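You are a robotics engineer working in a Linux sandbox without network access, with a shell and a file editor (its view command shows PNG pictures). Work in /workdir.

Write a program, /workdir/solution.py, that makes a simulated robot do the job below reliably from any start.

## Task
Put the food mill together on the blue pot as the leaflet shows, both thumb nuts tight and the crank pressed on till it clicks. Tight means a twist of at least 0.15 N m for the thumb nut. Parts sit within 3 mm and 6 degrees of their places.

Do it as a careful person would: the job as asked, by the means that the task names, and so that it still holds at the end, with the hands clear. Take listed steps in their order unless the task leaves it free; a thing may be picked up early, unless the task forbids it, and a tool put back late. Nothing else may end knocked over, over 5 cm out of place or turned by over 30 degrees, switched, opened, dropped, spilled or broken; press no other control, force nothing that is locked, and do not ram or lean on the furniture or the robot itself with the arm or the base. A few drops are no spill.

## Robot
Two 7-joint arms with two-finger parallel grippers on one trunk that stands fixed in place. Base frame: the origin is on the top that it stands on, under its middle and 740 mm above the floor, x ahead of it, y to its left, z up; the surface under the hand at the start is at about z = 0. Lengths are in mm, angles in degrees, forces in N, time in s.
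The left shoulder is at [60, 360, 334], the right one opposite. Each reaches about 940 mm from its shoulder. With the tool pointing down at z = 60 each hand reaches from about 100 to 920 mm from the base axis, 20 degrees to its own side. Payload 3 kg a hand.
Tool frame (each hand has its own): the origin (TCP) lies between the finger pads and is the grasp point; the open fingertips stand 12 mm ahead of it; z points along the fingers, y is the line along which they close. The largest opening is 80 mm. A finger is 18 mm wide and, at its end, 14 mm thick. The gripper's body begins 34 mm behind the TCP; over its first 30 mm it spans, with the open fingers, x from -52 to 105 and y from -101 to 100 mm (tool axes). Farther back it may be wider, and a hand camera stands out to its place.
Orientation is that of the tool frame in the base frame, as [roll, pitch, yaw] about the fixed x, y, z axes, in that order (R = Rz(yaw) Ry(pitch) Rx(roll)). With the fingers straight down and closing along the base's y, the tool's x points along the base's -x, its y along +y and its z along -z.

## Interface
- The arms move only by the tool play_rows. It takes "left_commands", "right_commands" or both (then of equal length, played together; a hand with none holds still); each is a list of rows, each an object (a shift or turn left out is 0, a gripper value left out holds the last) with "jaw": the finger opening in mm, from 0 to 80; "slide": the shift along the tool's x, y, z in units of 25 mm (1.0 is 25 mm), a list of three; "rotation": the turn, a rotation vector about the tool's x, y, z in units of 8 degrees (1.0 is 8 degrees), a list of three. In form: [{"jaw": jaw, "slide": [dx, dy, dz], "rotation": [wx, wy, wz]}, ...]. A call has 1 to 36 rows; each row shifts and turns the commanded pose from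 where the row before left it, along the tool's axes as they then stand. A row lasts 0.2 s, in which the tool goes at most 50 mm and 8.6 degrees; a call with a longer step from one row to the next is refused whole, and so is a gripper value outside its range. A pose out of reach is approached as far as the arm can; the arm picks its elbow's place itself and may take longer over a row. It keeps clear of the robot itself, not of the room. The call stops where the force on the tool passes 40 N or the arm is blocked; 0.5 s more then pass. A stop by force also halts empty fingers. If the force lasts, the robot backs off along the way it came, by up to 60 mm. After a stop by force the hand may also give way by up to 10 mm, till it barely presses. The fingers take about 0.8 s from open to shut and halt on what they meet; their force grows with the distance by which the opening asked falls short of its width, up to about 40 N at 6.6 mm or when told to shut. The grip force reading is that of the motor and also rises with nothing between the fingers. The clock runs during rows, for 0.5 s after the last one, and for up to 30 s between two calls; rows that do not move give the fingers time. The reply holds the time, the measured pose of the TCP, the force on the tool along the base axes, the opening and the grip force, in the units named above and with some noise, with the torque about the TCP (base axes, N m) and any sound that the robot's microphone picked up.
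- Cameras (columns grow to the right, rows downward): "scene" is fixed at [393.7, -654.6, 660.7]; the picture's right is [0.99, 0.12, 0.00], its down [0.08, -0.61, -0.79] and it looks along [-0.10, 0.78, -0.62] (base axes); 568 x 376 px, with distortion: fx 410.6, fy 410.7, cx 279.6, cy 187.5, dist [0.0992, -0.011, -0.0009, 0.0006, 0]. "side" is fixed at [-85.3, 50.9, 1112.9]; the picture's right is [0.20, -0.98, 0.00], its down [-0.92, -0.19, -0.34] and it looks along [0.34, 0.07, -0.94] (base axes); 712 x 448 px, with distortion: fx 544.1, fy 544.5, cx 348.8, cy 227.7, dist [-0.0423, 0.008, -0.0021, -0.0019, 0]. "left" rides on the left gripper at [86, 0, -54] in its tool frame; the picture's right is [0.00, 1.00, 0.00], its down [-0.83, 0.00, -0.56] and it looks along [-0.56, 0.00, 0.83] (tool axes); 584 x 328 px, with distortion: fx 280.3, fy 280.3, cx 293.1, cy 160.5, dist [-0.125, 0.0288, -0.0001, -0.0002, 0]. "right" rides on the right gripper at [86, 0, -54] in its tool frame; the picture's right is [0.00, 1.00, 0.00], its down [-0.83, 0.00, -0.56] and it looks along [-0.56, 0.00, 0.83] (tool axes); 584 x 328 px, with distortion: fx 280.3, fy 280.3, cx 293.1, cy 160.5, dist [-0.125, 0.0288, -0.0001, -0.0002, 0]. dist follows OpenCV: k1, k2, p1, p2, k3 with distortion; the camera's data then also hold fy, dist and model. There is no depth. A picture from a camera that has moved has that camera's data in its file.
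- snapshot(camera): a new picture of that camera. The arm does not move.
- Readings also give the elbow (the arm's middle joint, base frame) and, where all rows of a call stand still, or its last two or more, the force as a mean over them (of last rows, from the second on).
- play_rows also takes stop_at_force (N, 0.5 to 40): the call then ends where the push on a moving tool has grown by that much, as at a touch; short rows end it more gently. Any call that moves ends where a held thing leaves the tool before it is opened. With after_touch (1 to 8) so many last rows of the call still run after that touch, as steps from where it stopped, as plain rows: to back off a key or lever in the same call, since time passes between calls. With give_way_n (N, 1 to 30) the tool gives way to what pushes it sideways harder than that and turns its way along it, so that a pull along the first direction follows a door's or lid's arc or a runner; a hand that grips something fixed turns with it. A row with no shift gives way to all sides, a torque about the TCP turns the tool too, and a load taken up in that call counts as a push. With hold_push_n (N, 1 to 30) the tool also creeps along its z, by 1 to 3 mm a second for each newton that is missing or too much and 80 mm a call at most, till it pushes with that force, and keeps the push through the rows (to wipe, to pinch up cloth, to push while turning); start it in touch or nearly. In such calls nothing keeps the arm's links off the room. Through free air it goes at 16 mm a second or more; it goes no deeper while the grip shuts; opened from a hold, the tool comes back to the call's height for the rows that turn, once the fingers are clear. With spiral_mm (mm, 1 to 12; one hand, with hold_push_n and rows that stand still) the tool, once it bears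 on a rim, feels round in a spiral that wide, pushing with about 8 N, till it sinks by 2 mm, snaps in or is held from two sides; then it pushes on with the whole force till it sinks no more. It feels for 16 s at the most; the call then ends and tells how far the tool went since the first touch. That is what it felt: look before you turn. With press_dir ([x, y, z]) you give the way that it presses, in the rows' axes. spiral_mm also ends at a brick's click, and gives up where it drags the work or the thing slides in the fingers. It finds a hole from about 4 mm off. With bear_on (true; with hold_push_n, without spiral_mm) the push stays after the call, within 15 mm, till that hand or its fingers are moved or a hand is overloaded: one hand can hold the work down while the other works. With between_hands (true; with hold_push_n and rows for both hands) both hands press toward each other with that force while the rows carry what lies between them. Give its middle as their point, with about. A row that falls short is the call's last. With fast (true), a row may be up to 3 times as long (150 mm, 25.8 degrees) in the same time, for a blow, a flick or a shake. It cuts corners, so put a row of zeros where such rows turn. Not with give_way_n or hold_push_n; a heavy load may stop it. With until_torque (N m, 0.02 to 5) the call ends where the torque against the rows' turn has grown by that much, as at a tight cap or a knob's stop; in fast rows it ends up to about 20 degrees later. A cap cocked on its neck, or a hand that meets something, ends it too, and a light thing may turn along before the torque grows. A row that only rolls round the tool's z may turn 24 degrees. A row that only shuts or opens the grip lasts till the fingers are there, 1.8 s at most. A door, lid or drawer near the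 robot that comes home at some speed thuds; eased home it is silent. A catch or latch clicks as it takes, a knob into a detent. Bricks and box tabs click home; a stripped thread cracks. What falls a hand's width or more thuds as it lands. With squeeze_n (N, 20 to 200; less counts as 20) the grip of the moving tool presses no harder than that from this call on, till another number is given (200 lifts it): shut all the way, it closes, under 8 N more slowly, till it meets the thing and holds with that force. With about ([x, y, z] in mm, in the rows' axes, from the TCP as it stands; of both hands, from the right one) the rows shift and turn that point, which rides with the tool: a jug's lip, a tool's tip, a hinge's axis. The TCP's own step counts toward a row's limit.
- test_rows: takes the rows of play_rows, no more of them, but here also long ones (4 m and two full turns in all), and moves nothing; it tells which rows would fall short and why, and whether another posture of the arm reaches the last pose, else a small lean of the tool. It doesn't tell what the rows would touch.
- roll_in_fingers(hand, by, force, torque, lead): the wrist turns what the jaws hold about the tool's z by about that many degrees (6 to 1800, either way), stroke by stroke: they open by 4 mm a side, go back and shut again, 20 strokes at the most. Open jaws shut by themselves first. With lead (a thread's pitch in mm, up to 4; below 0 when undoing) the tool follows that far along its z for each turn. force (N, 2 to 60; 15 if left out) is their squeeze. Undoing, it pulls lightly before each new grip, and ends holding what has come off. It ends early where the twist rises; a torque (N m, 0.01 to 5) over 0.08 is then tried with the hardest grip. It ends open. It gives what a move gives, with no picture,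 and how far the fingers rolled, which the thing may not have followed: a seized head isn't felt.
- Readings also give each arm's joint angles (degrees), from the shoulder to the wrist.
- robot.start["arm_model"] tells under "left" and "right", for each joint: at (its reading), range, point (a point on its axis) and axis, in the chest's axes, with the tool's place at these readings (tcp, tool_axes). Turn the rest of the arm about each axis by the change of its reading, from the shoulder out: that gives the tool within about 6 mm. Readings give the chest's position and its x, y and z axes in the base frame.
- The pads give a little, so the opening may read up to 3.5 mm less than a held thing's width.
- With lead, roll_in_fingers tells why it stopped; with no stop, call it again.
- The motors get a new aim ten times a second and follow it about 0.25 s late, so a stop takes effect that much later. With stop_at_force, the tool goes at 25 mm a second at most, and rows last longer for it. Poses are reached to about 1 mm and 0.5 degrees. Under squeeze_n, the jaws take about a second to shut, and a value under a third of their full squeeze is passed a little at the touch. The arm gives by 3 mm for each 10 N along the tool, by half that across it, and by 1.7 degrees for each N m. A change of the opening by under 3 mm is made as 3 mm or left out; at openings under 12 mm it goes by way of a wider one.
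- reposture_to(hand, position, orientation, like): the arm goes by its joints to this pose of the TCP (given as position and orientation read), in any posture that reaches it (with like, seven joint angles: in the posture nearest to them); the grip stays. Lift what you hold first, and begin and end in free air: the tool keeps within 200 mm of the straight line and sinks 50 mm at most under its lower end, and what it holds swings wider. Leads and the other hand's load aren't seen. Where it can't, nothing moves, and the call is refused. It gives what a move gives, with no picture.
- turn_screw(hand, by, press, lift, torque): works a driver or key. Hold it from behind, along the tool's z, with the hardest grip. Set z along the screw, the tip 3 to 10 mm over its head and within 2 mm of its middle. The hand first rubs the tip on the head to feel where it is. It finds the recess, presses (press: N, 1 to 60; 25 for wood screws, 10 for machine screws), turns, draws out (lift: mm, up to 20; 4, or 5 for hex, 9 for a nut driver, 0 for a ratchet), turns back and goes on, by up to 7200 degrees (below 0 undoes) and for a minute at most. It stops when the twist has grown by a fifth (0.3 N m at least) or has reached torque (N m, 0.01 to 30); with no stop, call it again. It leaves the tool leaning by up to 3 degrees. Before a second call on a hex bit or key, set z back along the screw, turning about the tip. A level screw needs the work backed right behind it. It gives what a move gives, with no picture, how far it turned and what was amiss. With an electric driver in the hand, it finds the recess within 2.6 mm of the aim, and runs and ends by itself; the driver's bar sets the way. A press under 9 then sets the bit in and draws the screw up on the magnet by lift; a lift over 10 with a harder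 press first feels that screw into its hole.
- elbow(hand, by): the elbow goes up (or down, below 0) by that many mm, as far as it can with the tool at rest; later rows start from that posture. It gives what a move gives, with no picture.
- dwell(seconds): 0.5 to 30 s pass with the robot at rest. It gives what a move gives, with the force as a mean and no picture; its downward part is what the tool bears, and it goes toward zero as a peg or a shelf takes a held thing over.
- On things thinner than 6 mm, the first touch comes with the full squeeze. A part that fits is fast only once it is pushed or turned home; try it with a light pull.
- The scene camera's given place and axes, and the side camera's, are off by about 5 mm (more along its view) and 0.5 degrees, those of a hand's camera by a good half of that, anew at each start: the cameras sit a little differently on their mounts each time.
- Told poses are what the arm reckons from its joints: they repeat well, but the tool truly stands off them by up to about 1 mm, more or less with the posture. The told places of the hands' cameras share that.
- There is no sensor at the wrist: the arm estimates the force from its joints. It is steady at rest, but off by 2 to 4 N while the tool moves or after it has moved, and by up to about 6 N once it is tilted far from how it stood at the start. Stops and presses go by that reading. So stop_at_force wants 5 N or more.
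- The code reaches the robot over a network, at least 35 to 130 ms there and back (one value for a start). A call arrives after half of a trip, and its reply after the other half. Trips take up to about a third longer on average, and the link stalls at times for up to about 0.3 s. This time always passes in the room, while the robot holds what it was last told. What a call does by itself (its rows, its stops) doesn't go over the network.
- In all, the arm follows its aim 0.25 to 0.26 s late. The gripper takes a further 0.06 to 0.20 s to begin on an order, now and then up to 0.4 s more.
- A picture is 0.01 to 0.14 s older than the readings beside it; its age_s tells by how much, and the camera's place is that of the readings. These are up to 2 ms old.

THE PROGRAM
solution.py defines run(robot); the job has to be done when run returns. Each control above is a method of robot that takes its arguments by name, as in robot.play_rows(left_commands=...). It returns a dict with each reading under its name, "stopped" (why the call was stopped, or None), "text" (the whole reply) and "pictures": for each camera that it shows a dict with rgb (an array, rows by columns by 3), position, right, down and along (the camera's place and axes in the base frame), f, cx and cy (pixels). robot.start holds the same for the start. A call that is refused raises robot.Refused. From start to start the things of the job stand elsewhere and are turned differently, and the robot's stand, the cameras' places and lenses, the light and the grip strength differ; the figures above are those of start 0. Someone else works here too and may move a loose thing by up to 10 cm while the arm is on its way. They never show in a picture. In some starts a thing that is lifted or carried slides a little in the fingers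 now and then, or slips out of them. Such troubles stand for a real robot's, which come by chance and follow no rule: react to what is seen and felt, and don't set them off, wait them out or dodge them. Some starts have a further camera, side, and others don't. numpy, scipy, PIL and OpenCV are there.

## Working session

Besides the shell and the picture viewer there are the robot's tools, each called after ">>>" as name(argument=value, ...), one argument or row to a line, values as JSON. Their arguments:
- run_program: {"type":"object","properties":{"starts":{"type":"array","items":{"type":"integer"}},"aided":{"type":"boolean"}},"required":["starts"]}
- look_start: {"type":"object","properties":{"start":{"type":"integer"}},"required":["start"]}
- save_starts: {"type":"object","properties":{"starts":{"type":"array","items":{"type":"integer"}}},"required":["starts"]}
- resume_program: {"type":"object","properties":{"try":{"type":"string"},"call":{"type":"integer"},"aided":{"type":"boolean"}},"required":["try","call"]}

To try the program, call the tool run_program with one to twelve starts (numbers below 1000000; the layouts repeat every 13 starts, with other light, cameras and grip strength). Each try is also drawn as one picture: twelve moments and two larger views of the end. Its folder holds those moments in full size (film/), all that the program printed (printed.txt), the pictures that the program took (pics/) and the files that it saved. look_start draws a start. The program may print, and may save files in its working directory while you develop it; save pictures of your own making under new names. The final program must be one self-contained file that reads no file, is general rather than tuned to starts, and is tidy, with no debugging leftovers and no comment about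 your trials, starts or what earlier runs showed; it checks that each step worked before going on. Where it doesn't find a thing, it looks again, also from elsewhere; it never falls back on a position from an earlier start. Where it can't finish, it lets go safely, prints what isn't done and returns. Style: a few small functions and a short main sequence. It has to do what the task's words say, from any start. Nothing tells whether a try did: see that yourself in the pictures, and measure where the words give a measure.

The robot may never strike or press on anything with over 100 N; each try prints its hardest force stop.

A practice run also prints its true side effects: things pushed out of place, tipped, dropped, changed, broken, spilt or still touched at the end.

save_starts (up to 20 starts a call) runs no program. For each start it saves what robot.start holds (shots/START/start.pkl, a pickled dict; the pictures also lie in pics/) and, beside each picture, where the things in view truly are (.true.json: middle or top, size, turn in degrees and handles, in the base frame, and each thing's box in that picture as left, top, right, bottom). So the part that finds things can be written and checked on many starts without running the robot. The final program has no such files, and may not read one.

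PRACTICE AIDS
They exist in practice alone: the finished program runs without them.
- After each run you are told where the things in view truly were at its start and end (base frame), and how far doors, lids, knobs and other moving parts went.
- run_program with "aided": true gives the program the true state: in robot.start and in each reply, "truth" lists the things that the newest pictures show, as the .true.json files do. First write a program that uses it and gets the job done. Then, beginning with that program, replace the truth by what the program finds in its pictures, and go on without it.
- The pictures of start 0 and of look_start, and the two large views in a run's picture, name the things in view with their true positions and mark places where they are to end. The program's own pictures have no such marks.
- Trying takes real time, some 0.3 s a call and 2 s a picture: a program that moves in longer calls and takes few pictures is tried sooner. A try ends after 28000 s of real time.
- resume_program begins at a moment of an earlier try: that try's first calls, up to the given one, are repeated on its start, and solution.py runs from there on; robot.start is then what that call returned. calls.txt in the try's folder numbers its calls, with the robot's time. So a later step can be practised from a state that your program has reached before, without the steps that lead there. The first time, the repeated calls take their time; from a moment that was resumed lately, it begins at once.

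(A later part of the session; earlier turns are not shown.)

```bash
cd /workdir && cat src/g_plan.py
```

```text
# ---------------------------------------------------------------- planning

Plan = namedtuple("Plan", "cost arm grip goal lift")
HOVER, STEEPEST = 195, 64


def crowding(obstacles, centres, radii, margin, ample=40):
    """How near groups of balls come to the obstacles; infinite within the margin of any."""
    room = obstacles.query(centres, distance_upper_bound=np.max(radii) + ample)[0] - radii
    hit = (room < margin) | (centres[..., 2] - radii < min(margin, 2))
    return np.where(hit.any(-1), np.inf, np.sqrt((ramp(room, ample, 0) ** 3).sum(-1)))


def effort(arm, tools, joints, body, obstacles, margin):
    """How awkward each tool pose is, with `body` as the balls that ride with the tool."""
    strain, links = arm.posture(joints, tools, margin)
    cost, fine = 8 * strain + 6 * abs(tools[:, 2, 0]) - 2 * tools[:, 2, 0], np.isfinite(strain)
    hand = apply(tools[fine], body[:, :3])
    for points, ample, weight in (obstacles, 40, 1), (arm.keep_out, 24, 20):
        cost[fine] += weight * (crowding(points, links[fine], 56, 5, ample)
                                + crowding(points, hand, body[:, 3], margin, ample))
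    return cost


def ease(arm, stages, opening, obstacles):
    """The cost of coming from overhead through stages of tool poses, a column for each choice."""
    starts, joints = arm.overhead(stages[0])
    for tools in arm.sweep(starts, stages[0], 8):
        joints = arm.solve(joints, tools)
    costs, body = np.zeros(len(joints)), arm.hand_balls(opening)
    for tools in stages:
        joints, fine = arm.solve(arm.solve(joints, tools), tools), np.isfinite(costs)
        if fine.any():
            costs[fine] += effort(arm, tools[fine], joints[fine], body, obstacles, 2)
    for tried in arm.tried:
        distances, angles = gap(tried, stages[0])
        costs += 10 * len(stages) * ramp(distances / 80 + angles / 70, 1, 0)
    return costs / len(stages)


def exits(tool):
    """Poses clear of the work, straight up or back from a tool pose, and their costs."""
    return ([(raised(tool, way), way / 30) for way in (0, 50, 110, 180, 270)
             if way == 0 or tool[2, 3] + way < 500]
            + [(backed(tool, way), way / 30 + 8) for way in (80, 160) if tool[2, 3] < 250])


def route(arm, end, obstacles, most_strain=10):
    """Three legs (up, across, down) that bring the tool and its load to a pose."""
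    body, options = arm.hand_balls(arm.opening), []
    if arm.load:
        points = apply(arm.load.local, thinned(arm.load.shape.points, 10))
        body = np.vstack([body, np.c_[points, np.full(len(points), 4)]])
    for (a, up), (b, down) in itertools.product(exits(arm.pose), exits(end)):
        across = arm.sweep(a, b)
        cost = up + down + crowding(obstacles, apply(across, body[:, :3]), body[:, 3], 8).sum()
        legs = [line(arm.pose, a, 30)] * (up > 0) + [across] + [line(b, end, 30)] * (down > 0)
        options += [(cost, legs)] * int(np.isfinite(cost))
    for _, legs in sorted(options, key=lambda option: option[0]):
        tools, joints = np.concatenate(legs), [arm.joints[None]]
        for tool in tools:
            joints.append(arm.solve(joints[-1], tool[None]))
        joints = np.vstack(joints[1:])
        cost = effort(arm, tools, joints, body, obstacles, 1).sum()
        if np.isfinite(cost) and arm.posture(joints, tools)[0].max() < most_strain:
            return legs
    return None


def grip_poses(part, pose):
    """All ways to hold a part that lies so, as tool poses in its frame, and their costs."""
    tools, costs = [], []
    for cost, frames in part.grips.items():
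        poses = pose @ frames @ frame(pitch=np.arange(-180, 180, 7.5)[:, None]) @ DOWN
        slant = np.minimum(abs(poses[..., 2, 1]), abs(poses[..., 2, 1] - frames[:, 2, 1]))
        poses = poses[(slant < 0.2) & (poses[..., 2, 2] < -0.45)]
        lowest = poses[:, 2, 3] - abs(poses[:, 2, :3]) @ (9, part.width / 2 + 26, 12)
        short = np.maximum(2.5 - lowest, 0) / -poses[:, 2, 2]
        tools.append(inverse(pose) @ backed(poses, short)[short < 10])
        costs.append(short[short < 10] / 3 + cost)
    return np.concatenate(tools), np.concatenate(costs)


def grips_for(scene, arm, part):
    """The grips by which an arm can take a part, and their costs."""
    if isinstance(part.carrier, Arm):
        return inverse(part.local)[None], np.array([0 if part.carrier is arm else np.inf])
    grips, costs = grip_poses(part, part.pose)
    stages = backed(part.pose @ grips, [[90], [50], [20], [0]])
    costs += ease(arm, stages, part.width + 24, scene.obstacles())
    fine = np.isfinite(costs)
    hand = apply(stages[:, fine], HAND_BALLS[:, :3])
    costs[fine] += 10 * crowding(scene.obstacles(part), hand, HAND_BALLS[:, 3], 2, 14).max(0)
    return grips, costs


def easiest_grip(scene, part):
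    """The cost of taking a part, 99 if no arm can."""
    return min(grips_for(scene, arm, part)[1].min(initial=99) for arm in scene.arms)


def plan(scene, part, goals, goal_costs, heights, steepest):
    """The best arm, grip and goal to take a part and lower it through heights over the goal.

    The plan's cost is what it takes beyond the easiest grip on the part. Its lift is the
    height over the goal at which to let go, so that the hand keeps off the table.
    """
    best, obstacles = Plan(np.inf, None, None, None, None), scene.obstacles(part)
    choices = [grips_for(scene, arm, part) for arm in scene.arms]
    easiest = min(costs.min(initial=99) for _, costs in choices)
    for arm, (grips, costs) in zip(scene.arms, choices):
        hand, ends = arm.hand_balls(part.width + 16), goals[0] @ grips
        lifts = (3 + hand[:, 3] - apply(ends, hand[:, :3])[..., 2]).max(1, initial=0)
        tools = raised(goals @ grips[:, None], lifts[:, None])
        costs = (costs + lifts / 2 - easiest)[:, None] + goal_costs
        costs[(tilt(ends @ DOWN) > steepest) | (lifts > 15)] = np.inf
        order = np.argsort(costs, axis=None)[:min(np.isfinite(costs).sum(), 4500)]
        for first in range(0, len(order), 300):
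            grip, goal = np.unravel_index(order[first:first + 300], costs.shape)
            if costs[grip[0], goal[0]] + 1 >= best.cost:
                break
            stages = raised(tools[grip, goal], np.array(heights)[:, None])
            spin = (arm.polar(stages[0]) - arm.polar(part.pose @ grips[grip]))[:, 3]
            sums = ease(arm, stages, part.width + 16, obstacles)
            sums += costs[grip, goal] + abs(spin) / 150
            grip, goal = grip[sums.argmin()], goal[sums.argmin()]
            if sums.min() < best.cost:
                best = Plan(sums.min(), arm, grips[grip], goal, lifts[grip])
    return best


def free_spots(scene, part):
    """Clear places on the table that suit both arms, and their costs."""
    radius = np.linalg.norm(part.shape.points, axis=1).max()
    inner = ndimage.distance_transform_edt(scene.table) * CELL > radius + 40
    spots = CORNER + CELL * 15 * np.argwhere(inner[::15, ::15])
    room = cKDTree(scene.points(part)[:, :2]).query(spots)[0] - radius
    costs = 6 * ramp(room, 130, 30) + 6 * ramp(np.linalg.norm(spots, axis=1), 350, 150)
    costs += np.linalg.norm(spots - part.pose[:2, 3], axis=1) / 200
    for arm in scene.arms:
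        costs += 10 * ramp(abs(np.linalg.norm(spots - arm.foot[:2], axis=1) - 540), 80, 280) ** 2
    best = [i for i in np.argsort(costs) if room[i] > 30][:20]
    if not best:
        raise Setback("there is no free spot on the table")
    return frame(*spots[best].T), costs[best]


def righting_costs(scene, part, poses):
    """For each pose of a lying part, the cost of taking it up so that it can be stood upright."""
    grips = grip_poses(part, poses[0])[0]
    grips = grips[(tilt(grips @ DOWN) < STEEPEST) & (grips[:, 2, 0] > 0)]
    if not len(grips):
        return np.full(len(poses), np.inf)
    stages = backed((poses[:, None] @ grips).reshape(-1, 4, 4), [[90], [0]])
    costs = [ease(arm, stages, part.width + 24, scene.obstacles(part)) for arm in scene.arms]
    return np.reshape(costs, (2, len(poses), -1)).min((0, 2))


def plan_resting(scene, part, rest):
    """A plan to set a part down on a free spot so that it rests that way; its goal is a pose."""
    spots, spot_costs = free_spots(scene, part)
    turns = frame(yaw=np.arange(0, 360, 45))
    goals = (spots[:, None] @ turns @ rest).reshape(-1, 4, 4)
    costs = np.repeat(spot_costs, len(turns))
    if tilt(rest) > 1:
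        costs += np.minimum(righting_costs(scene, part, goals), 40)
    found = plan(scene, part, goals, costs, (50, 0), STEEPEST)
    return found._replace(goal=goals[found.goal])


def plan_shift(scene, part):
    """A plan to set a part down on a free spot, upright if that can be done."""
    for rest in part.shape.rests:
        sides = min(part.shape.symmetry, 6) if 1 < tilt(rest) < 179 else 1
        plans = [plan_resting(scene, part, rest @ frame(yaw=360 * i / sides)) for i in range(sides)]
        found = min(plans, key=lambda found: found.cost)
        if found.arm:
            return found
    raise Setback(f"no arm can move the {part.name}")


def plan_seating(scene, part):
    seat, places = part.seat, part.places()
    heights = np.linspace(HOVER - places[0, 2, 3], seat.drop, 4)
    return plan(scene, part, places, np.zeros(len(places)), heights, 47)


def plan_hold(scene, part):
    """The best arm and grip to hold a part where it is."""
    found = plan(scene, part, part.pose[None], np.zeros(1), (45, 0), 47)
    if not found.arm:
        raise Setback(f"no arm can get hold of the {part.name}")
    return found.arm, found.grip


def plan_stroke(scene, point, opening, longest):
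    """The best arm and run of tool poses that point down at a place and turn clockwise."""
    runs = []
    for arm, lean in itertools.product(scene.arms, (0, 15, -15, 30, -30)):
        spins = bearing(point - arm.foot) - 45 * arm.side + np.arange(172, -180, -8)
        tools = raised(frame(*point, spins, lean) @ DOWN, abs(lean) / 10)
        gains = 20 - ease(arm, raised(tools, [[50], [0]]), opening, scene.obstacles())
        runs += [(gains[first:last].sum(), arm, tools[first:last])
                 for first, last in itertools.combinations(range(len(tools) + 1), 2)
                 if last - first <= longest]
    gain, arm, tools = max(runs, key=lambda run: run[0])
    if gain < 0:
        raise Setback("no arm can work there")
    return arm, tools
```

```bash
cd /workdir && ls runs | tail -30 && grep -n -i -B6 -A10 "doesn't sit" runs/050_start90/log.txt | head -80; echo ------; grep -n -i -B6 -A4 "doesn't sit" runs/050_start91/log.txt | head -80
```

```text
046_start73
046_start74
046_start75
047_start1
047_start16
047_start23
047_start34
047_start5
047_start9
048_start76
048_start77
048_start78
048_start79
048_start80
048_start81
048_start82
048_start83
049_start82
050_start84
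050_start85
050_start86
050_start87
050_start88
050_start89
050_start90
050_start91
050_start92
050_start93
050_start94
050_start95
299-[797 1599s]     fit#180 CRANK* 0.76 d [-0.1 -0.8  1. ] [-0.6 -0.4  0.1] at [267.3 186.9 160.5] tilt 0.2
300-[797 1599s]     fit#181 BARRED_BOWL 0.78 d [-0.1  0.1  0.2] [-0.1  0.1  0. ] at [266.8 186.8  60.2] tilt 0.2
301-[797 1599s]     fit#182 PADDLE 0.68 d [ 0.5  0.1 -0. ] [-0.1 -0.   0. ] at [267.6 187.   67. ] tilt 0.1
302-[800 1603s]     fit#183 BARRED_BOWL 0.76 d [-0.2  0.  -0.2] [-0.   0.2  0. ] at [266.6 186.9  59.8] tilt 0.2
303-[800 1603s]     fit#184 CRANK 0.54 d [-0.4 -2.7 -0.2] [0.1 0.1 0.4] at [267.  184.5 160.6] tilt 0.2
304-[800 1603s]     fit#185 CRANK 0.72 d [-0.4 -1.8 -0.9] [1.9 0.9 0.1] at [267.  185.4 159.9] tilt 2.1
305:[800 1603s] Setback: the crank doesn't sit on its seat
306-[847 1674s]   search LEAFLET [635.9 274.3   0. ] yaw -93 tilt 0
307-[847 1674s]   search FULL [265.9 186.9   0. ] yaw 90 tilt 0
308-[847 1674s]   search CRANK None
309-[889 1760s]   search LEAFLET [635.7 274.7   0. ] yaw -93 tilt 0
310-[889 1760s]   search FULL [265.9 187.5   0. ] yaw 90 tilt 0
311-[889 1760s]   search CRANK None
312-[931 1850s]   search LEAFLET [635.9 274.8   0. ] yaw -93 tilt 0
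313-[931 1850s]   search FULL [265.5 187.    0. ] yaw 90 tilt 0
314-[931 1850s]   search CRANK None
315-[931 1850s]     fit#186 BARRED_BOWL 0.70 d [ 0.1 -0.   0.2] [0.1 0.1 0. ] at [266.3 187.1  60.2] tilt 0.1
------
324-[910 1833s]     fit#184 CRANK* 0.63 d [ 0.2 -0.2 -0. ] [-1.  -0.3  4.6] at [183.  147.2 161.3] tilt 0.8
325-[910 1833s]     fit#185 BARRED_BOWL 0.78 d [ 0.2 -0.3  0.3] [0.1 0.2 0. ] at [183.9 147.3  60.3] tilt 0.2
326-[910 1833s]     fit#186 PADDLE 0.62 d [ 0.5  0.  -0.1] [-0.1 -0.   0.2] at [183.2 147.6  66.9] tilt 0.1
327-[913 1837s]     fit#187 BARRED_BOWL 0.78 d [-0.1  0.1  0.3] [ 0.2  0.1 -0. ] at [183.8 147.4  60.3] tilt 0.3
328-[913 1837s]     fit#188 CRANK 0.43 d [1.4 0.5 0.1] [  0.    0.1 -14.7] at [184.2 148.  161.4] tilt 0.1
329-[913 1837s]     fit#189 CRANK 0.44 d [0.9 0.4 0.8] [ 0.2  0.5 -3.8] at [183.7 147.9 162.1] tilt 0.5
330:[913 1837s] Setback: the crank doesn't sit on its seat
331-[960 1905s]   search LEAFLET [670.8 125.8   0. ] yaw -89 tilt 0
332-[960 1905s]   search FULL [183.  146.4   0. ] yaw 83 tilt 0
333-[960 1905s]   search CRANK None
334-[1002 1991s]   search LEAFLET [670.7 125.3   0. ] yaw -89 tilt 0
--
342-[1049 2115s]     fit#192 BARRED_BOWL 0.74 d [1.1 1.2 0.4] [ 0.3  0.2 -0.1] at [183.5 147.6  60.4] tilt 0.4
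343-[1049 2115s]     fit#193 CRANK 0.32 d [1.5 0.6 0. ] [ -0.1   0.1 -12.5] at [184.3 148.1 161.4] tilt 0.1
344-[1049 2115s]     fit#194 CRANK 0.34 d [0.2 0.4 3.5] [-0.3  0.9  1. ] at [183.  147.9 164.9] tilt 0.9
345-[1049 2115s]     fit#195 BARRED_BOWL 0.73 d [-0.  -0.   0.4] [ 0.3  0.2 -0. ] at [183.5 147.6  60.4] tilt 0.4
346-[1049 2115s]     fit#196 CRANK 0.28 d [1.3 0.7 0.1] [-0.   0.1 -1.5] at [184.1 148.2 161.5] tilt 0.1
347-[1049 2115s]     fit#197 CRANK 0.31 d [-1.3 -0.3  5.2] [-2.3  4.6 -1.4] at [181.5 147.2 166.6] tilt 5.2
348:[1049 2115s] Setback: the crank doesn't sit on its seat
349-[1096 2184s]   search LEAFLET [671.3 125.4   0. ] yaw -89 tilt 0
350-[1096 2184s]   search FULL [182.8 145.5   0. ] yaw 82 tilt 0
351-[1096 2184s]   search CRANK None
352-[1138 2269s]   search LEAFLET [671.3 125.2   0. ] yaw -89 tilt 0
--
360-[1185 2393s]     fit#200 BARRED_BOWL 0.78 d [1.1 0.7 0.3] [ 0.2  0.2 -0.1] at [183.5 147.7  60.3] tilt 0.3
361-[1185 2393s]     fit#201 CRANK 0.28 d [1.2 0.4 0.1] [ 0.1  0.1 -9.2] at [183.9 148.3 161.4] tilt 0.2
362-[1185 2393s]     fit#202 CRANK 0.29 d [0.7 1.  1.2] [ 2.1  0.2 -6.5] at [183.4 148.9 162.5] tilt 2.1
363-[1185 2393s]     fit#203 BARRED_BOWL 0.79 d [ 0.  -0.1  0.3] [ 0.2  0.2 -0. ] at [183.5 147.6  60.3] tilt 0.2
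364-[1185 2393s]     fit#204 CRANK 0.26 d [1.2 0.3 0.1] [ -0.    0.2 -11.7] at [183.9 148.2 161.4] tilt 0.2
365-[1185 2393s]     fit#205 CRANK 0.29 d [-0.5  0.9  4.9] [-1.6 -3.4  7.4] at [182.2 148.8 166.1] tilt 3.8
366:[1185 2393s] Setback: the crank doesn't sit on its seat
367-[1232 2463s]   search LEAFLET [671.1 126.4   0. ] yaw -89 tilt 0
368-[1232 2463s]   search FULL [182.5 145.9   0. ] yaw 83 tilt 0
369-[1232 2463s]   search CRANK None
370-[1274 2542s]   search LEAFLET [671.  126.1   0. ] yaw -89 tilt 0
--
378-[1321 2668s]     fit#208 BARRED_BOWL 0.81 d [1.1 0.3 0.5] [ 0.   0.2 -0.2] at [183.7 147.2  60.5] tilt 0.2
379-[1321 2668s]     fit#209 CRANK 0.30 d [1.2 0.2 0. ] [-0.   0.  -4.5] at [184.1 147.9 161.5] tilt 0.0
380-[1321 2668s]     fit#210 CRANK 0.36 d [0.4 1.4 2.3] [ 7.7 -4.8  1.7] at [183.3 149.1 163.8] tilt 9.1
381-[1321 2668s]     fit#211 BARRED_BOWL 0.81 d [ 0.  -0.1  0.5] [-0.   0.2  0. ] at [183.7 147.2  60.5] tilt 0.2
382-[1321 2668s]     fit#212 CRANK 0.26 d [1.2 0.2 0.1] [-0.  -0.   4.2] at [184.1 147.9 161.5] tilt 0.0
383-[1321 2668s]     fit#213 CRANK 0.25 d [ 0.8 -0.1  1.1] [-0.4 -1.5  4.2] at [183.7 147.7 162.5] tilt 1.5
384:[1321 2668s] Setback: the crank doesn't sit on its seat
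385-[1368 2740s]   search LEAFLET [671.2 126.    0. ] yaw -89 tilt 0
386-[1368 2740s]   search FULL [183.2 147.5   0. ] yaw 82 tilt 0
387-[1368 2740s]   search CRANK None
388-[1410 2827s]   search LEAFLET [671.3 125.4   0. ] yaw -90 tilt 0
--
396-[1457 2954s]     fit#216 BARRED_BOWL 0.79 d [ 1.3 -0.1  0.2] [ 0.1  0.1 -0.2] at [183.8 147.6  60.2] tilt 0.2
397-[1457 2954s]     fit#217 CRANK 0.35 d [1.4 0.1 0. ] [ 0.  -0.1 -6.1] at [184.3 148.  161.2] tilt 0.1
398-[1457 2954s]     fit#218 CRANK 0.36 d [ 0.6 -0.6  2.1] [ 2.2 -2.7 -5.9] at [183.5 147.3 163.3] tilt 3.5
399-[1457 2954s]     fit#219 BARRED_BOWL 0.78 d [0.  0.  0.2] [ 0.2  0.1 -0. ] at [183.8 147.6  60.2] tilt 0.2
400-[1457 2954s]     fit#220 CRANK 0.23 d [ 1.2 -0.   0.1] [ -0.   -0.1 -25.7] at [184.1 147.9 161.2] tilt 0.1
401-[1457 2954s]     fit#221 CRANK 0.24 d [ 4.2  3.2 -3.7] [ 3.2 -2.3  7.9] at [187.2 151.1 157.5] tilt 3.9
402:[1457 2954s] Setback: the crank doesn't sit on its seat
403-[1504 3025s]   search LEAFLET [671.2 125.6   0. ] yaw -89 tilt 0
404-[1504 3025s]   search FULL [182.7 146.9   0. ] yaw 83 tilt 0
405-[1504 3025s]   search CRANK None
406-[1546 3110s]   search LEAFLET [671.  125.2   0. ] yaw -89 tilt 0
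--
414-[1593 3234s]     fit#224 BARRED_BOWL 0.79 d [1.6 1.7 0.2] [ 0.1  0.1 -0.1] at [183.9 147.7  60.2] tilt 0.1
415-[1593 3234s]     fit#225 CRANK 0.35 d [1.4 0.2 0.1] [ -0.1   0.1 -14.1] at [184.4 148.4 161.2] tilt 0.1
416-[1593 3234s]     fit#226 CRANK 0.34 d [ 1.1 -0.7  1.1] [ -0.8   0.1 -14. ] at [184.1 147.5 162.3] tilt 0.8
417-[1593 3234s]     fit#227 BARRED_BOWL 0.80 d [0.  0.1 0.2] [0.1 0.1 0. ] at [183.9 147.8  60.2] tilt 0.1
418-[1593 3234s]     fit#228 CRANK 0.28 d [ 1.5  0.5 -0. ] [ -0.3   0.2 -20.8] at [184.5 148.7 161.2] tilt 0.3
419-[1593 3234s]     fit#229 CRANK 0.29 d [ 0.9 -1.3  0.7] [-7.   1.5 -5.7] at [183.9 146.9 161.9] tilt 7.2
420:[1593 3234s] Setback: the crank doesn't sit on its seat
421-[1640 3302s]   search LEAFLET [670.9 125.8   0. ] yaw -89 tilt 0
422-[1640 3302s]   search FULL [182.  146.1   0. ] yaw 83 tilt 0
423-[1640 3302s]   search CRANK None
424-[1682 3387s]   search LEAFLET [671.  125.3   0. ] yaw -89 tilt 0
--
432-[1729 3516s]     fit#232 BARRED_BOWL 0.76 d [ 0.9  1.1 -0. ] [0.3 0.1 0.1] at [183.6 147.8  60. ] tilt 0.3
433-[1729 3516s]     fit#233 CRANK 0.34 d [1.4 0.3 0. ] [-0.2  0.1 15.8] at [184.2 148.2 161. ] tilt 0.2
434-[1729 3516s]     fit#234 CRANK 0.42 d [ 1.   0.8 -2.7] [-11.7   1.1  -5.7] at [183.8 148.7 158.3] tilt 11.7
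435-[1729 3516s]     fit#235 BARRED_BOWL 0.77 d [ 0.  -0.1  0. ] [ 0.2  0.1 -0. ] at [183.6 147.8  60. ] tilt 0.2
436-[1729 3516s]     fit#236 CRANK 0.28 d [ 1.5  0.6 -0. ] [-0.1  0.1  8.4] at [184.2 148.5 161. ] tilt 0.1
437-[1729 3516s]     fit#237 CRANK 0.32 d [ 1.1  1.4 -1.8] [-2.1  1.5  7.5] at [183.8 149.4 159.2] tilt 2.6
438:[1729 3516s] Setback: the crank doesn't sit on its seat
439-[1776 3584s]   search LEAFLET [671.1 125.5   0. ] yaw -89 tilt 0
```

```bash
cd /workdir && cat dev/z_debug.py dev/x8.py dev/showfit.py dev/t45.py; cat src/c_vision.py
```

```text
# ---- development only
import pickle, time
LOG=[]; TRUTH={}
np.set_printoptions(precision=1,suppress=True,linewidth=200)
SHAPES={id(v):k for k,v in list(globals().items()) if isinstance(v,Shape)}
class Spy:
    def __init__(s,robot): s.r=robot; s.start=robot.start; s.Refused=robot.Refused; s.n=0; s.t=0; s.truth=[]; s.last=robot.start
    def __getattr__(s,k):
        def call(**a):
            s.n+=1; r=getattr(s.r,k)(**a); s.t=r.get('t',s.t)
            if 'left_position' in r: s.last=r
            if r.get('truth'): s.truth=r['truth']
            if r.get('stopped') and 'until_torque' not in a: say('  stop:',k,str(r['stopped'])[:90])
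            if r.get('heard'): say('  heard',r['heard'])
            return r
        return call
LOGF=open('log.txt','w'); _print=print
def say(*a): _print(f'[{SPY.n} {SPY.t:.0f}s]',*a,file=LOGF,flush=True)
def print(*a): say(*a); _print(SPY.n,*[str(x)[:110] for x in a])
def desc(arm,T): p=arm.polar(T); return f'(r{p[1]:.0f} z{p[2]:.0f} s{p[3]:.0f} l{p[4]:.0f})'
_View=View
class View(_View):
    def __init__(s,picture,pose,in_front=()):
        _View.__init__(s,picture,pose,in_front); s.k=len(PICS)
        PICS.append(dict(pic={k:(cv2.imencode('.png',v)[1] if k=='rgb' and v.dtype==np.uint8 else v) for k,v in picture.items()},pose=pose,front=[(SHAPES.get(id(a),"FULL"),b) for a,b in in_front],call=SPY.n,truth=SPY.truth))
PICS=[]
_fit=fit; QUIET=[0]
def fit(shape,pose,views,others,spread,pivot=None):
    p,sc=_fit(shape,pose,views,others,spread,pivot)
    if not QUIET[0]:
        LOG.append(dict(shape=SHAPES.get(id(shape),"FULL"),prior=pose,pose=p,score=sc,views=[v.k for v in views],others=[(SHAPES.get(id(a),"FULL"),b) for a,b in others],spread=spread,pivot=pivot,call=SPY.n))
        d=untwist(p@inverse(pose))[3:]
        say(f'    fit#{len(LOG)-1} {SHAPES.get(id(shape),"FULL")}{"*" if pivot is not None else ""} {sc:.2f} d',(p-pose)[:3,3],d,'at',p[:3,3],f'tilt {tilt(p):.1f}')
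    return p,sc
_search=search
def search(shape,*a):
    QUIET[0]=1; p=_search(shape,*a); QUIET[0]=0
    say('  search',SHAPES.get(id(shape),"FULL"),None if p is None else f'{p[:3,3]} yaw {bearing(p[:3,0]):.0f} tilt {tilt(p):.0f}'); return p
_plan=plan
def plan(scene,part,goals,*a):
    p=_plan(scene,part,goals,*a)
    say('plan',part.name,'seat' if len(goals)<20 else 'shift',None if p.arm is None else f'{p.cost:.1f} {p.arm.name} {desc(p.arm,part.pose@p.grip)} -> {desc(p.arm,goals[p.goal]@p.grip)} +{p.lift:.1f}'); return p
_feel=Arm.feel
def feel(s,goal,step=2,force=6):
    r=_feel(s,goal,step,force); say('  feel',r,'left',(goal-s.pose)[:3,3],'F',SPY.last[s.name+'_contact_force']); return r
Arm.feel=feel
_jaws=Arm.jaws
def jaws(s,o):
    _jaws(s,o)
    if o==0 and STEP[0]!='tighten': say('  shut',s.opening)
Arm.jaws=jaws
_turn_nut=turn_nut
def turn_nut(arm,nut,deg):
    n=SPY.n; s=arm.polar(arm.pose)[3]; r=_turn_nut(arm,nut,deg)
    if SPY.n-n>3 or abs(r)>0.06: say(f'  turn {s-arm.polar(arm.pose)[3]:.0f}/{deg:.0f} twist {r:.2f} rest {arm.torque}',SPY.n-n,f'z{arm.pose[2,3]:.1f}',truth_of('thumb nut','mill bowl','enamel pot'))
    return r
def truth_of(*names): return [(x['name'][-4:],*x['centre'],x.get('yaw')) for n in names for x in SPY.truth if x['name']==n and (x['centre'][2]>30)]
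_attempt=attempt
def attempt(scene,step,*a):
    STEP[0]=step.__name__; STEP[1]+=1
    if RESUME and STEP[1]<RESUME['step']: return True
    if RESUME and STEP[1]==RESUME['step']: load_scene(scene,RESUME)
    say('STEP',STEP[1],step.__name__,*[getattr(x,'name',x) for x in a],truth_of('mill bowl','enamel pot'))
    pickle.dump(save_scene(scene),open(f'scene_{SPY.n}.pkl','wb'))
    return _attempt(scene,step,*a)
STEP=['',0]; RESUME=None
def save_scene(sc):
    ts=[*sc.things,sc.bar_rest]
    return dict(step=STEP[1],call=SPY.n,things=[(t.local,None if t.carrier is None else ts.index(t.carrier)) for t in ts],table=sc.table,surveys=sc.surveys,mounts=[a.mount for a in sc.arms],start={k:v for k,v in SPY.start.items() if k in('arm_model','chest position')})
def load_scene(sc,d):
    ts=[*sc.things,sc.bar_rest]
    for t,(l,c) in zip(ts,d['things']): t.local,t.carrier=l,None if c is None else ts[c]
    sc.table,sc.surveys=d['table'],d['surveys']
    for a,m in zip(sc.arms,d['mounts']): a.mount=m
_run=run
def run(robot):
    global SPY
    SPY=Spy(robot); t0=time.time()
    if RESUME: SPY.start={**RESUME['start'],**robot.start}
    try: _run(SPY)
    finally:
        print('END real',round(time.time()-t0),'cpu',round(time.process_time()))
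        pickle.dump(dict(fits=LOG,pics=PICS),open('log.pkl','wb'))
_follow=Arm.follow
def follow(s,poses,**k):
    j0=s.joints; p0=s.pose
    try: _follow(s,poses,**k)
    except Setback as e:
        if 'fell short' in str(e):
            say('  SHORT from',p0[:3,3],j0,'to',poses[-1][:3,3],'n',len(poses),'at',s.pose[:3,3],s.joints,gap(s.pose,poses[-1]))
            print(SPY.last['text'][-400:]); print(SPY.test_rows(**{s.name+'_commands':s.rows(line(s.pose,poses[-1],20)[:36])})['text'])
        raise
Arm.follow=follow
_survey=Scene.survey; RECOVERS=[0]; MAXREC=10
class Quit(Exception): pass
def survey(scene):
    RECOVERS[0]+=1
    if RECOVERS[0]>MAXREC: raise Quit()
    _survey(scene)
Scene.survey=survey
_check_rest=Scene.check_rest
def check_rest(s,part,view):
    c=[x for x in SPY.truth if x['name'][:5]==part.name[:5]]
    t=min(c,key=lambda x:np.hypot(*(x['centre'][:2]-part.pose[:2,3]))) if c else {}
    b=round(tilt(part.pose)); QUIET[0]=1
    try: _check_rest(s,part,view)
    finally:
        QUIET[0]=0; say('  REST',part.name,'pic',view.k,'believed',b,'->',round(tilt(part.pose)),'true',t.get('tilt'),t.get('centre'))
Scene.check_rest=check_rest
_run2=run
def run(robot):
    try: _run2(robot)
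    except Quit: print('QUIT (debug limit)')
_insert=insert; _aim=aim; TWIST=[0]
def aim(part,turn,height): return _aim(part,turn,height)@frame(yaw=TWIST[0])
def insert(scene,arm,part,turn):
    if part is scene.crank: TWIST[0]=[0,13,-13][int(scene.pot.pose[1,3]/10)%3]; print('crank twisted by',TWIST[0])
    try: _insert(scene,arm,part,turn)
    finally: TWIST[0]=0
exec(open('/workdir/dev/lib.py').read())
def load(run):
    L=pickle.load(open(glob.glob(f'/workdir/runs/{run}/log.pkl')[0],'rb')); return L
def view_of(L,k):
    e=L['pics'][k]; pic=dict(e['pic'])
    if pic['rgb'].ndim<3: pic['rgb']=cv2.imdecode(pic['rgb'],1)
    return View(pic,e['pose'],[(globals()[a],b) for a,b in e['front']])
def bodies_of(f): return [(globals()[a],b) for a,b in f["others"] if a!="FULL"]
if __name__=='__main__':
    L=load(sys.argv[1]); ims=[]; ns=list(map(int,sys.argv[2:])); cols=1 if len(ns)==1 else 2 if len(ns)<5 else 3
    for n in ns:
        f=L['fits'][n]; v=view_of(L,f['views'][-1])
        im=draw(v,[(globals()[f['shape']],f['pose'])],bodies_of(f),size=(1400//cols,900//cols),pad=40); cv2.putText(im,f"{n} {f['shape']} {f['score']:.2f}",(5,18),0,.6,(0,255,255),2); ims.append(im)
    sheet(ims,cols)
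import glob,re,sys,numpy as np
for f in sorted(glob.glob(f'runs/{sys.argv[1]}_*/log.txt')):
    txt=open(f).read()
    for blk in re.split(r'\] STEP ',txt)[1:]:
        if not re.match(r'\d+ tighten',blk): continue
        rows=[]
        for m in re.finditer(r'\[(\d+) \d+s\]   turn (-?\d+)/(\d+) twist ([-\d.]+) rest ([-\d.]+) (\d+) (.*)',blk):
            zs=[float(z) for z in re.findall(r"' nut', [-\d.]+, [-\d.]+, ([\d.]+)",m[7])]
            rows.append((int(m[2]),int(m[3]),float(m[4]),max(zs,default=0),int(m[1])))
        loose=[r[2] for r in rows if r[3]>=152]
        c0=int(re.search(r'\[(\d+) ',blk)[1])
        print(f[5:8]+f[14:16],f'calls {rows[-1][4]-c0} n{len(rows):2d} loose {min(loose,default=0):+.2f}..{max(loose,default=0):+.2f} |',*[f'{a}/{b}:{t:+.2f}' + ('!' if z>=152 else '') for a,b,t,z,_ in rows[-4:]])


# ---------------------------------------------------------------- vision

FOCAL, CANVAS = 280.0, (720, 420)
LENS = np.array([[FOCAL, 0, CANVAS[0] / 2], [0, FOCAL, CANVAS[1] / 2], [0, 0, 1]])

# How far a thing may be off its expected pose: three shifts and three turns.
ON_TABLE, ON_POT = (3, 3, 1, 0.5, 0.5, 3), (2, 2, 1, 0.4, 0.4, 1.5)
IN_BOWL, ASKEW = (1, 1, 0.2, 0.3, 0.3, 8), (2, 2, 4, 3, 3, 4)
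# A held thing may sit firm, or have slid, or have swung round the line between the pads.
IN_HAND = (0.7, 0.15, 0.7, 0.5, 2, 1), (2, 0.2, 3, 0.7, 5, 6), (10, 0.5, 12, 2.5, 15, 8)


def edge_keys(pixels, directions):
    """Pixels with their edges' directions, as points for a nearest-neighbour search."""
    double = 2 * np.arctan2(directions[..., 1], directions[..., 0])
    return np.concatenate([pixels, 2.5 * np.stack([np.cos(double), np.sin(double)], -1)], -1)


class View:
    """A picture, freed of distortion, with its camera's pose and the edges in it."""

    def __init__(self, picture, pose, in_front=()):
        lens = np.array([[picture["f"], 0, picture["cx"]], [0, picture["fy"], picture["cy"]],
                         [0, 0, 1]])
        maps = cv2.initUndistortRectifyMap(lens, np.array(picture["dist"]), None, LENS, CANVAS,
                                           cv2.CV_32FC1)
        rgb = np.asarray(picture["rgb"], np.float32)
        self.rgb = cv2.remap(rgb, *maps, cv2.INTER_CUBIC, borderMode=cv2.BORDER_REPLICATE)
        inner = np.pad(np.ones(np.subtract(rgb.shape[:2], 4), np.uint8), 2)
        self.valid = cv2.remap(inner, *maps, cv2.INTER_NEAREST)
        self.pose, self.in_front = pose, list(in_front)
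        self.edges = cKDTree(self.find_edges())

    def find_edges(self):
        smooth = cv2.GaussianBlur(np.sqrt(self.rgb.clip(0) + 40) * 200, (0, 0), 0.6)
        slopes = np.stack([cv2.Sobel(smooth, -1, 1, 0), cv2.Sobel(smooth, -1, 0, 1)])
        strength = np.sqrt((slopes ** 2).sum((0, 3)))
        steepest = (slopes ** 2).sum(0).argmax(-1)[None, ..., None]
        across = unit(np.moveaxis(np.take_along_axis(slopes, steepest, 3)[..., 0], 0, -1))
        dx, dy = (across * strength[..., None]).astype(np.int16).transpose(2, 0, 1).copy()
        rows, columns = np.nonzero(cv2.Canny(dx, dy, 550, 900, L2gradient=True) & self.valid)
        pixels, across = np.c_[columns, rows], across[rows, columns]
        step = across / np.abs(across).max(1, keepdims=True)
        low, top, high = (ndimage.map_coordinates(strength, (pixels + k * step).T[::-1], order=1)
                          for k in (-1, 0, 1))
        peak = np.clip((high - low) / np.maximum(4 * top - 2 * low - 2 * high, 1), -0.6, 0.6)
        return edge_keys(pixels + peak[:, None] * step, across[:, ::-1] * (-1, 1))

    def project(self, points):
        local = apply(inverse(self.pose), points)
        return FOCAL * local[..., :2] / np.maximum(local[..., 2:], 1) + LENS[:2, 2]

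    def shows(self, points):
        columns, rows = np.clip(self.project(points), 0, np.subtract(CANVAS, 1)).astype(int).T
        return self.valid[rows, columns] > 0

    def hidden(self, points, bodies):
        """Which of the points lie behind a face of the bodies, given as (shape, pose)."""
        hidden = np.zeros(len(points), bool)
        for shape, pose in bodies:
            eye = apply(inverse(pose), self.pose[None, :3, 3])
            rays, faces = apply(inverse(pose), points) - eye, shape.faces - eye
            depth = (faces[:, 0] * shape.normals).sum(1)
            faces, normals, depth = faces[depth < 0], shape.normals[depth < 0], depth[depth < 0]
            ways, middles = unit(rays), unit(faces.mean(1))
            cones = np.einsum("fkc,fc->fk", unit(faces), middles).min(1)
            ray, face = np.nonzero(ways @ middles.T >= cones)
            walls = np.cross(faces, np.roll(faces, -1, 1))[face]
            within = (np.einsum("rkc,rc->rk", walls, ways[ray]) <= 1e-6).all(1)
            behind = ((rays - ways)[ray] * normals[face]).sum(1) < depth[face]
            hidden[ray[within & behind]] = True
        return hidden

    def outline(self, shape, pose, others):
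        """The edge pieces of a shape that show here, in its own frame, and their weights."""
        sight = shape.middles - apply(inverse(pose), self.pose[None, :3, 3])
        first, second = ((sight * side).sum(1) < 0 for side in shape.sides)
        chosen = np.flatnonzero((first != second) | (first & shape.sharp))
        chosen = chosen[self.shows(apply(pose, shape.middles[chosen]))]
        bodies = [(shape, pose), *others, *self.in_front]
        chosen = chosen[~self.hidden(apply(pose, shape.middles[chosen]), bodies)]
        middles, pieces = shape.middles[chosen], shape.pieces[chosen]
        lengths = np.linalg.norm(self.trace(pose, middles, pieces)[1], axis=1)
        return middles, pieces, lengths * np.where((first != second)[chosen], 1, 0.5)

    def trace(self, poses, middles, pieces):
        pixels = self.project(apply(poses, middles))
        return pixels, self.project(apply(poses, middles + pieces)) - pixels

    def support(self, poses, middles, pieces, weights, slack):
        """For each pose, how much of an outline lies on edges of the picture."""
        keys = edge_keys(*self.trace(poses, middles, pieces))
        misses = self.edges.query(keys, distance_upper_bound=3 * slack)[0]
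        return np.exp(-0.5 * (misses / slack) ** 2) @ weights


def refine(shape, views, others, pivot, start, change, spread):
    """Pull a pose onto the pictures' edges; returns it with the share that agrees."""
    stiffness = np.diag(1 / np.square(spread))
    pose = pivot @ twist(change) @ start
    for i, slack in enumerate([4, 3, 3, 2, 2, 1.5, 1.5, 1, 1, 1, 1, 1]):
        if i % 6 == 0:
            outlines = [view.outline(shape, pose, others) for view in views]
        matrix, pull = stiffness.copy(), -stiffness @ change
        for view, (middles, pieces, weights) in zip(views, outlines):
            pixels, along = view.trace(pose, middles, pieces)
            misses, nearest = view.edges.query(edge_keys(pixels, along))
            across = unit(along[:, ::-1] * (1, -1))
            errors = ((view.edges.data[nearest, :2] - pixels) * across).sum(1)
            depth = apply(inverse(view.pose) @ pose, middles)[:, 2:]
            push = np.c_[FOCAL * across, ((LENS[:2, 2] - pixels) * across).sum(1)] / depth
            push = push @ view.pose[:3, :3].T @ pivot[:3, :3]
            lever = apply(inverse(pivot) @ pose, middles) - change[:3]
            effect = np.c_[push, np.radians(np.cross(lever, push))]
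            trust = 0.3 * weights * np.exp(-0.5 * (misses / slack) ** 2)
            matrix += effect.T * trust @ effect
            pull += effect.T * trust @ errors
        change = change + np.linalg.solve(matrix, pull)
        pose = pivot @ twist(change) @ start
    agreed = sum(v.support(pose, *outline, 1.5) for v, outline in zip(views, outlines))
    doubt = 0.002 * np.sum((change / spread) ** 2)
    return pose, agreed / (sum(outline[2].sum() for outline in outlines) + 20) - doubt


def fit(shape, pose, views, others, spread, pivot=None):
    """The pose near the given one that best matches the pictures, and how well (0 to 1).

    `spread` is the likely error: three shifts and three turns, in the pivot's frame.
    """
    pivot = frame(*pose[:3, 3]) if pivot is None else pivot
    start = inverse(pivot) @ pose
    count = np.clip(15 * np.maximum(spread, 1).prod(), 400, 8000)
    changes = np.random.default_rng(0).normal(size=(int(count), 6)) * spread
    poses = pivot @ twist(changes) @ start
    ratings = np.zeros(len(poses))
    for view in views:
        outline = view.outline(shape, pose, others)
        stride = len(outline[0]) // 120 + 1
        ratings += stride * view.support(poses, *(a[::stride] for a in outline), 3)
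    fits = [refine(shape, views, others, pivot, start, change, spread)
            for change in [np.zeros(6), *changes[np.argsort(-ratings)[:3]]]]
    return max(fits, key=lambda found: found[1])
```

```bash
cd /workdir && export OMP_NUM_THREADS=1 OPENBLAS_NUM_THREADS=1; python dev/showfit.py 050_start90 180 184 185 187; sed -n 285,330p runs/050_start90/log.txt | cut -c1-170; python dev/t45.py 050
```

```text
[790 1590s]     fit#169 CRANK* 0.72 d [-0.1 -0.8  0.9] [-0.7 -0.3  0.2] at [266.4 186.1 196.6] tilt 0.6
[790 1590s]     fit#170 CRANK* 0.73 d [-0.1 -0.8  0.9] [-0.7 -0.4  0.2] at [266.4 186.  196.6] tilt 0.6
[790 1590s]     fit#171 BARRED_BOWL 0.78 d [ 0.1 -0.3  0.2] [-0.   0.2  0.4] at [266.9 186.9  60.2] tilt 0.2
[790 1590s]     fit#172 PADDLE 0.67 d [0.1 0.1 0. ] [ 0.  -0.   0.6] at [267.  186.6  67. ] tilt 0.0
[791 1593s]   feel False left [0.  0.7 0.6] F [-0.3, 1.1, 0.2]
[792 1593s]     fit#173 CRANK* 0.73 d [-0.1 -0.8  1. ] [-0.6 -0.3  0.2] at [267.  185.8 178.7] tilt 0.4
[792 1593s]     fit#174 CRANK* 0.74 d [-0.1 -0.8  1. ] [-0.6 -0.4  0.2] at [267.  185.8 178.7] tilt 0.4
[792 1593s]     fit#175 CRANK* 0.74 d [-0.1 -0.8  1. ] [-0.6 -0.5  0.2] at [267.  185.8 178.7] tilt 0.4
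[792 1593s]     fit#176 BARRED_BOWL 0.80 d [-0.  -0.2 -0. ] [-0.1  0.2 -0.1] at [266.9 186.8  60. ] tilt 0.2
[792 1593s]     fit#177 PADDLE 0.70 d [0.2 0.3 0. ] [-0.1  0.1  0.8] at [267.2 186.8  67. ] tilt 0.2
[796 1599s]   stop: play_rows stopped in row 9 (right hand): the force on the tool changed by as much as was asked; the 
[796 1599s]   feel True left [ 0.2 -0.1 -1. ] F [0.4, 0.8, 2.4]
[797 1599s]     fit#178 CRANK* 0.74 d [-0.1 -0.8  1. ] [-0.6 -0.3  0.1] at [267.3 186.9 160.5] tilt 0.1
[797 1599s]     fit#179 CRANK* 0.76 d [-0.1 -0.8  1. ] [-0.6 -0.3  0.1] at [267.3 187.  160.5] tilt 0.1
[797 1599s]     fit#180 CRANK* 0.76 d [-0.1 -0.8  1. ] [-0.6 -0.4  0.1] at [267.3 186.9 160.5] tilt 0.2
[797 1599s]     fit#181 BARRED_BOWL 0.78 d [-0.1  0.1  0.2] [-0.1  0.1  0. ] at [266.8 186.8  60.2] tilt 0.2
[797 1599s]     fit#182 PADDLE 0.68 d [ 0.5  0.1 -0. ] [-0.1 -0.   0. ] at [267.6 187.   67. ] tilt 0.1
[800 1603s]     fit#183 BARRED_BOWL 0.76 d [-0.2  0.  -0.2] [-0.   0.2  0. ] at [266.6 186.9  59.8] tilt 0.2
[800 1603s]     fit#184 CRANK 0.54 d [-0.4 -2.7 -0.2] [0.1 0.1 0.4] at [267.  184.5 160.6] tilt 0.2
[800 1603s]     fit#185 CRANK 0.72 d [-0.4 -1.8 -0.9] [1.9 0.9 0.1] at [267.  185.4 159.9] tilt 2.1
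[800 1603s] Setback: the crank doesn't sit on its seat
[847 1674s]   search LEAFLET [635.9 274.3   0. ] yaw -93 tilt 0
[847 1674s]   search FULL [265.9 186.9   0. ] yaw 90 tilt 0
[847 1674s]   search CRANK None
[889 1760s]   search LEAFLET [635.7 274.7   0. ] yaw -93 tilt 0
[889 1760s]   search FULL [265.9 187.5   0. ] yaw 90 tilt 0
[889 1760s]   search CRANK None
[931 1850s]   search LEAFLET [635.9 274.8   0. ] yaw -93 tilt 0
[931 1850s]   search FULL [265.5 187.    0. ] yaw 90 tilt 0
[931 1850s]   search CRANK None
[931 1850s]     fit#186 BARRED_BOWL 0.70 d [ 0.1 -0.   0.2] [0.1 0.1 0. ] at [266.3 187.1  60.2] tilt 0.1
[931 1850s]     fit#187 POT 0.62 d [-0.2  0.3  0.3] [ 0.   0.1 -0.3] at [265.3 187.3   0.3] tilt 0.1
[936 1890s]     fit#188 BARRED_BOWL 0.79 d [ 0.3 -0.7  0.1] [-0.1  0.1 -0.3] at [266.6 186.4  60.1] tilt 0.2
[936 1890s]     fit#189 CRANK 0.67 d [ 0.1 -2.5 -0. ] [ 0.2 -0.1 -0.7] at [267.4 184.3 161.1] tilt 0.2
[936 1890s]     fit#190 CRANK 0.70 d [ 0.6 -2.6 -0.8] [2.3 0.3 0.9] at [267.9 184.3 160.3] tilt 2.3
[936 1890s] STEP 14 press_crank [('bowl', 266.0, 187.0, 108.0, 90.0), (' pot', 266.0, 187.0, 45.0, -90.0)]
[945 1911s]     fit#191 BARRED_BOWL 0.78 d [-0.3 -0.1 -0.1] [-0.3  0.2  0.1] at [266.2 186.3  59.9] tilt 0.4
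[946 1913s]   shut 0.0
[948 1918s]   stop: play_rows stopped in row 13 (right hand): the force on the tool changed by as much as was asked; the
[948 1918s]   feel True left [ -0.1  -1.  -19.5] F [0.8, 1.7, 2.2]
[951 1924s]   stop: play_rows stopped in row 19 (right hand): the force on the tool changed by as much as was asked; the
[951 1924s]   heard snap
[951 1924s]   feel True left [ -0.7  -2.9 -26.3] F [-0.5, 0.7, 2.4]
[953 1925s]     fit#192 BARRED_BOWL 0.77 d [0.1 0.1 0.1] [-0.   0.4  0. ] at [266.4 186.3  60.1] tilt 0.4
[953 1925s] STEP 15 align_crank [('bowl', 266.0, 187.0, 108.0, 90.0), (' pot', 266.0, 187.0, 45.0, -90.0)]
[958 1937s] STEP 16 centre_bowl 2 [('bowl', 266.0, 187.0, 108.0, 90.0), (' pot', 266.0, 187.0, 45.0, -90.0)]
05084 calls 189 n 9 loose -0.03..+0.02 | 29/48:+0.02! 11/48:+0.19 10/48:+0.08 16/48:+0.35
05084 calls 192 n12 loose -0.03..+0.03 | 41/48:-0.01! 21/48:+0.02! 44/48:+0.08 18/28:+0.28
05085 calls 239 n14 loose -0.15..+0.00 | 35/48:-0.02! 47/48:-0.03! 37/48:-0.02! 28/48:+0.39
05085 calls 217 n25 loose -0.03..+0.02 | 33/48:-0.03 14/48:+0.07 10/48:+0.12 10/48:+0.28
05086 calls 192 n12 loose -0.03..+0.02 | 17/48:+0.00! 26/48:+0.01 15/48:+0.02 13/48:+0.30
05086 calls 200 n17 loose -0.07..+0.02 | 20/48:-0.02 44/48:+0.01 13/48:+0.12 9/43:+0.34
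05087 calls 221 n26 loose -0.03..+0.08 | 18/34:-0.01! 15/48:+0.00! 36/48:-0.02 38/36:+0.54
05087 calls 236 n30 loose -0.03..+0.06 | 13/48:+0.10 12/35:+0.10 10/23:+0.26 10/48:+0.49
05088 calls 187 n 7 loose -0.01..+0.01 | 17/48:-0.01 25/48:+0.10 13/48:+0.23 9/48:+0.24
05088 calls 202 n 8 loose -0.03..+0.03 | 20/24:-0.01 19/48:+0.21 9/48:+0.05 7/48:+0.35
05089 calls 183 n 6 loose -0.01..+0.02 | 22/48:-0.01! 21/48:+0.00! 34/48:+0.17 8/38:+0.44
05089 calls 191 n 8 loose -0.03..+0.00 | 37/48:-0.03! 21/48:+0.18 8/48:+0.23 7/43:+0.50
05090 calls 189 n15 loose -0.03..+0.04 | 13/48:-0.01! 55/48:+0.00 32/48:+0.18 13/33:+0.34
05090 calls 186 n12 loose -0.05..+0.03 | 18/24:-0.02! 33/48:+0.01! 38/48:+0.03 9/33:+0.30
05091 calls 239 n28 loose -0.09..+0.01 | 19/48:-0.03 21/48:+0.04 12/48:+0.08 11/48:+0.38
05091 calls 197 n14 loose -0.06..+0.05 | 56/48:-0.06! 55/48:+0.01 28/33:-0.03 44/48:+0.43
05092 calls 208 n20 loose -0.03..+0.03 | 23/48:-0.04 49/48:+0.12 14/24:+0.26 9/48:+0.26
05092 calls 218 n23 loose -0.04..+0.02 | 15/48:-0.03! 21/48:+0.00 38/48:+0.18 11/48:+0.27
05093 calls 172 n 1 loose +0.00..+0.00 | 38/48:+0.30
05093 calls 177 n 6 loose -0.02..+0.02 | 46/48:+0.01! 26/48:+0.01! 42/48:-0.02! 38/48:+0.36
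05094 calls 197 n15 loose -0.03..+0.04 | 16/48:-0.03! 19/48:-0.01! 52/48:+0.19 22/48:+0.44
05094 calls 205 n19 loose -0.03..+0.03 | 25/48:+0.02 44/48:-0.03 22/48:-0.01 48/48:+0.35
05095 calls 179 n 5 loose -0.02..-0.02 | 19/24:-0.02! 32/48:-0.02! 51/48:+0.03 24/48:+0.28
05095 calls 190 n13 loose -0.03..+0.02 | 22/48:-0.02! 49/48:+0.02! 22/48:+0.22 12/48:+0.27
```

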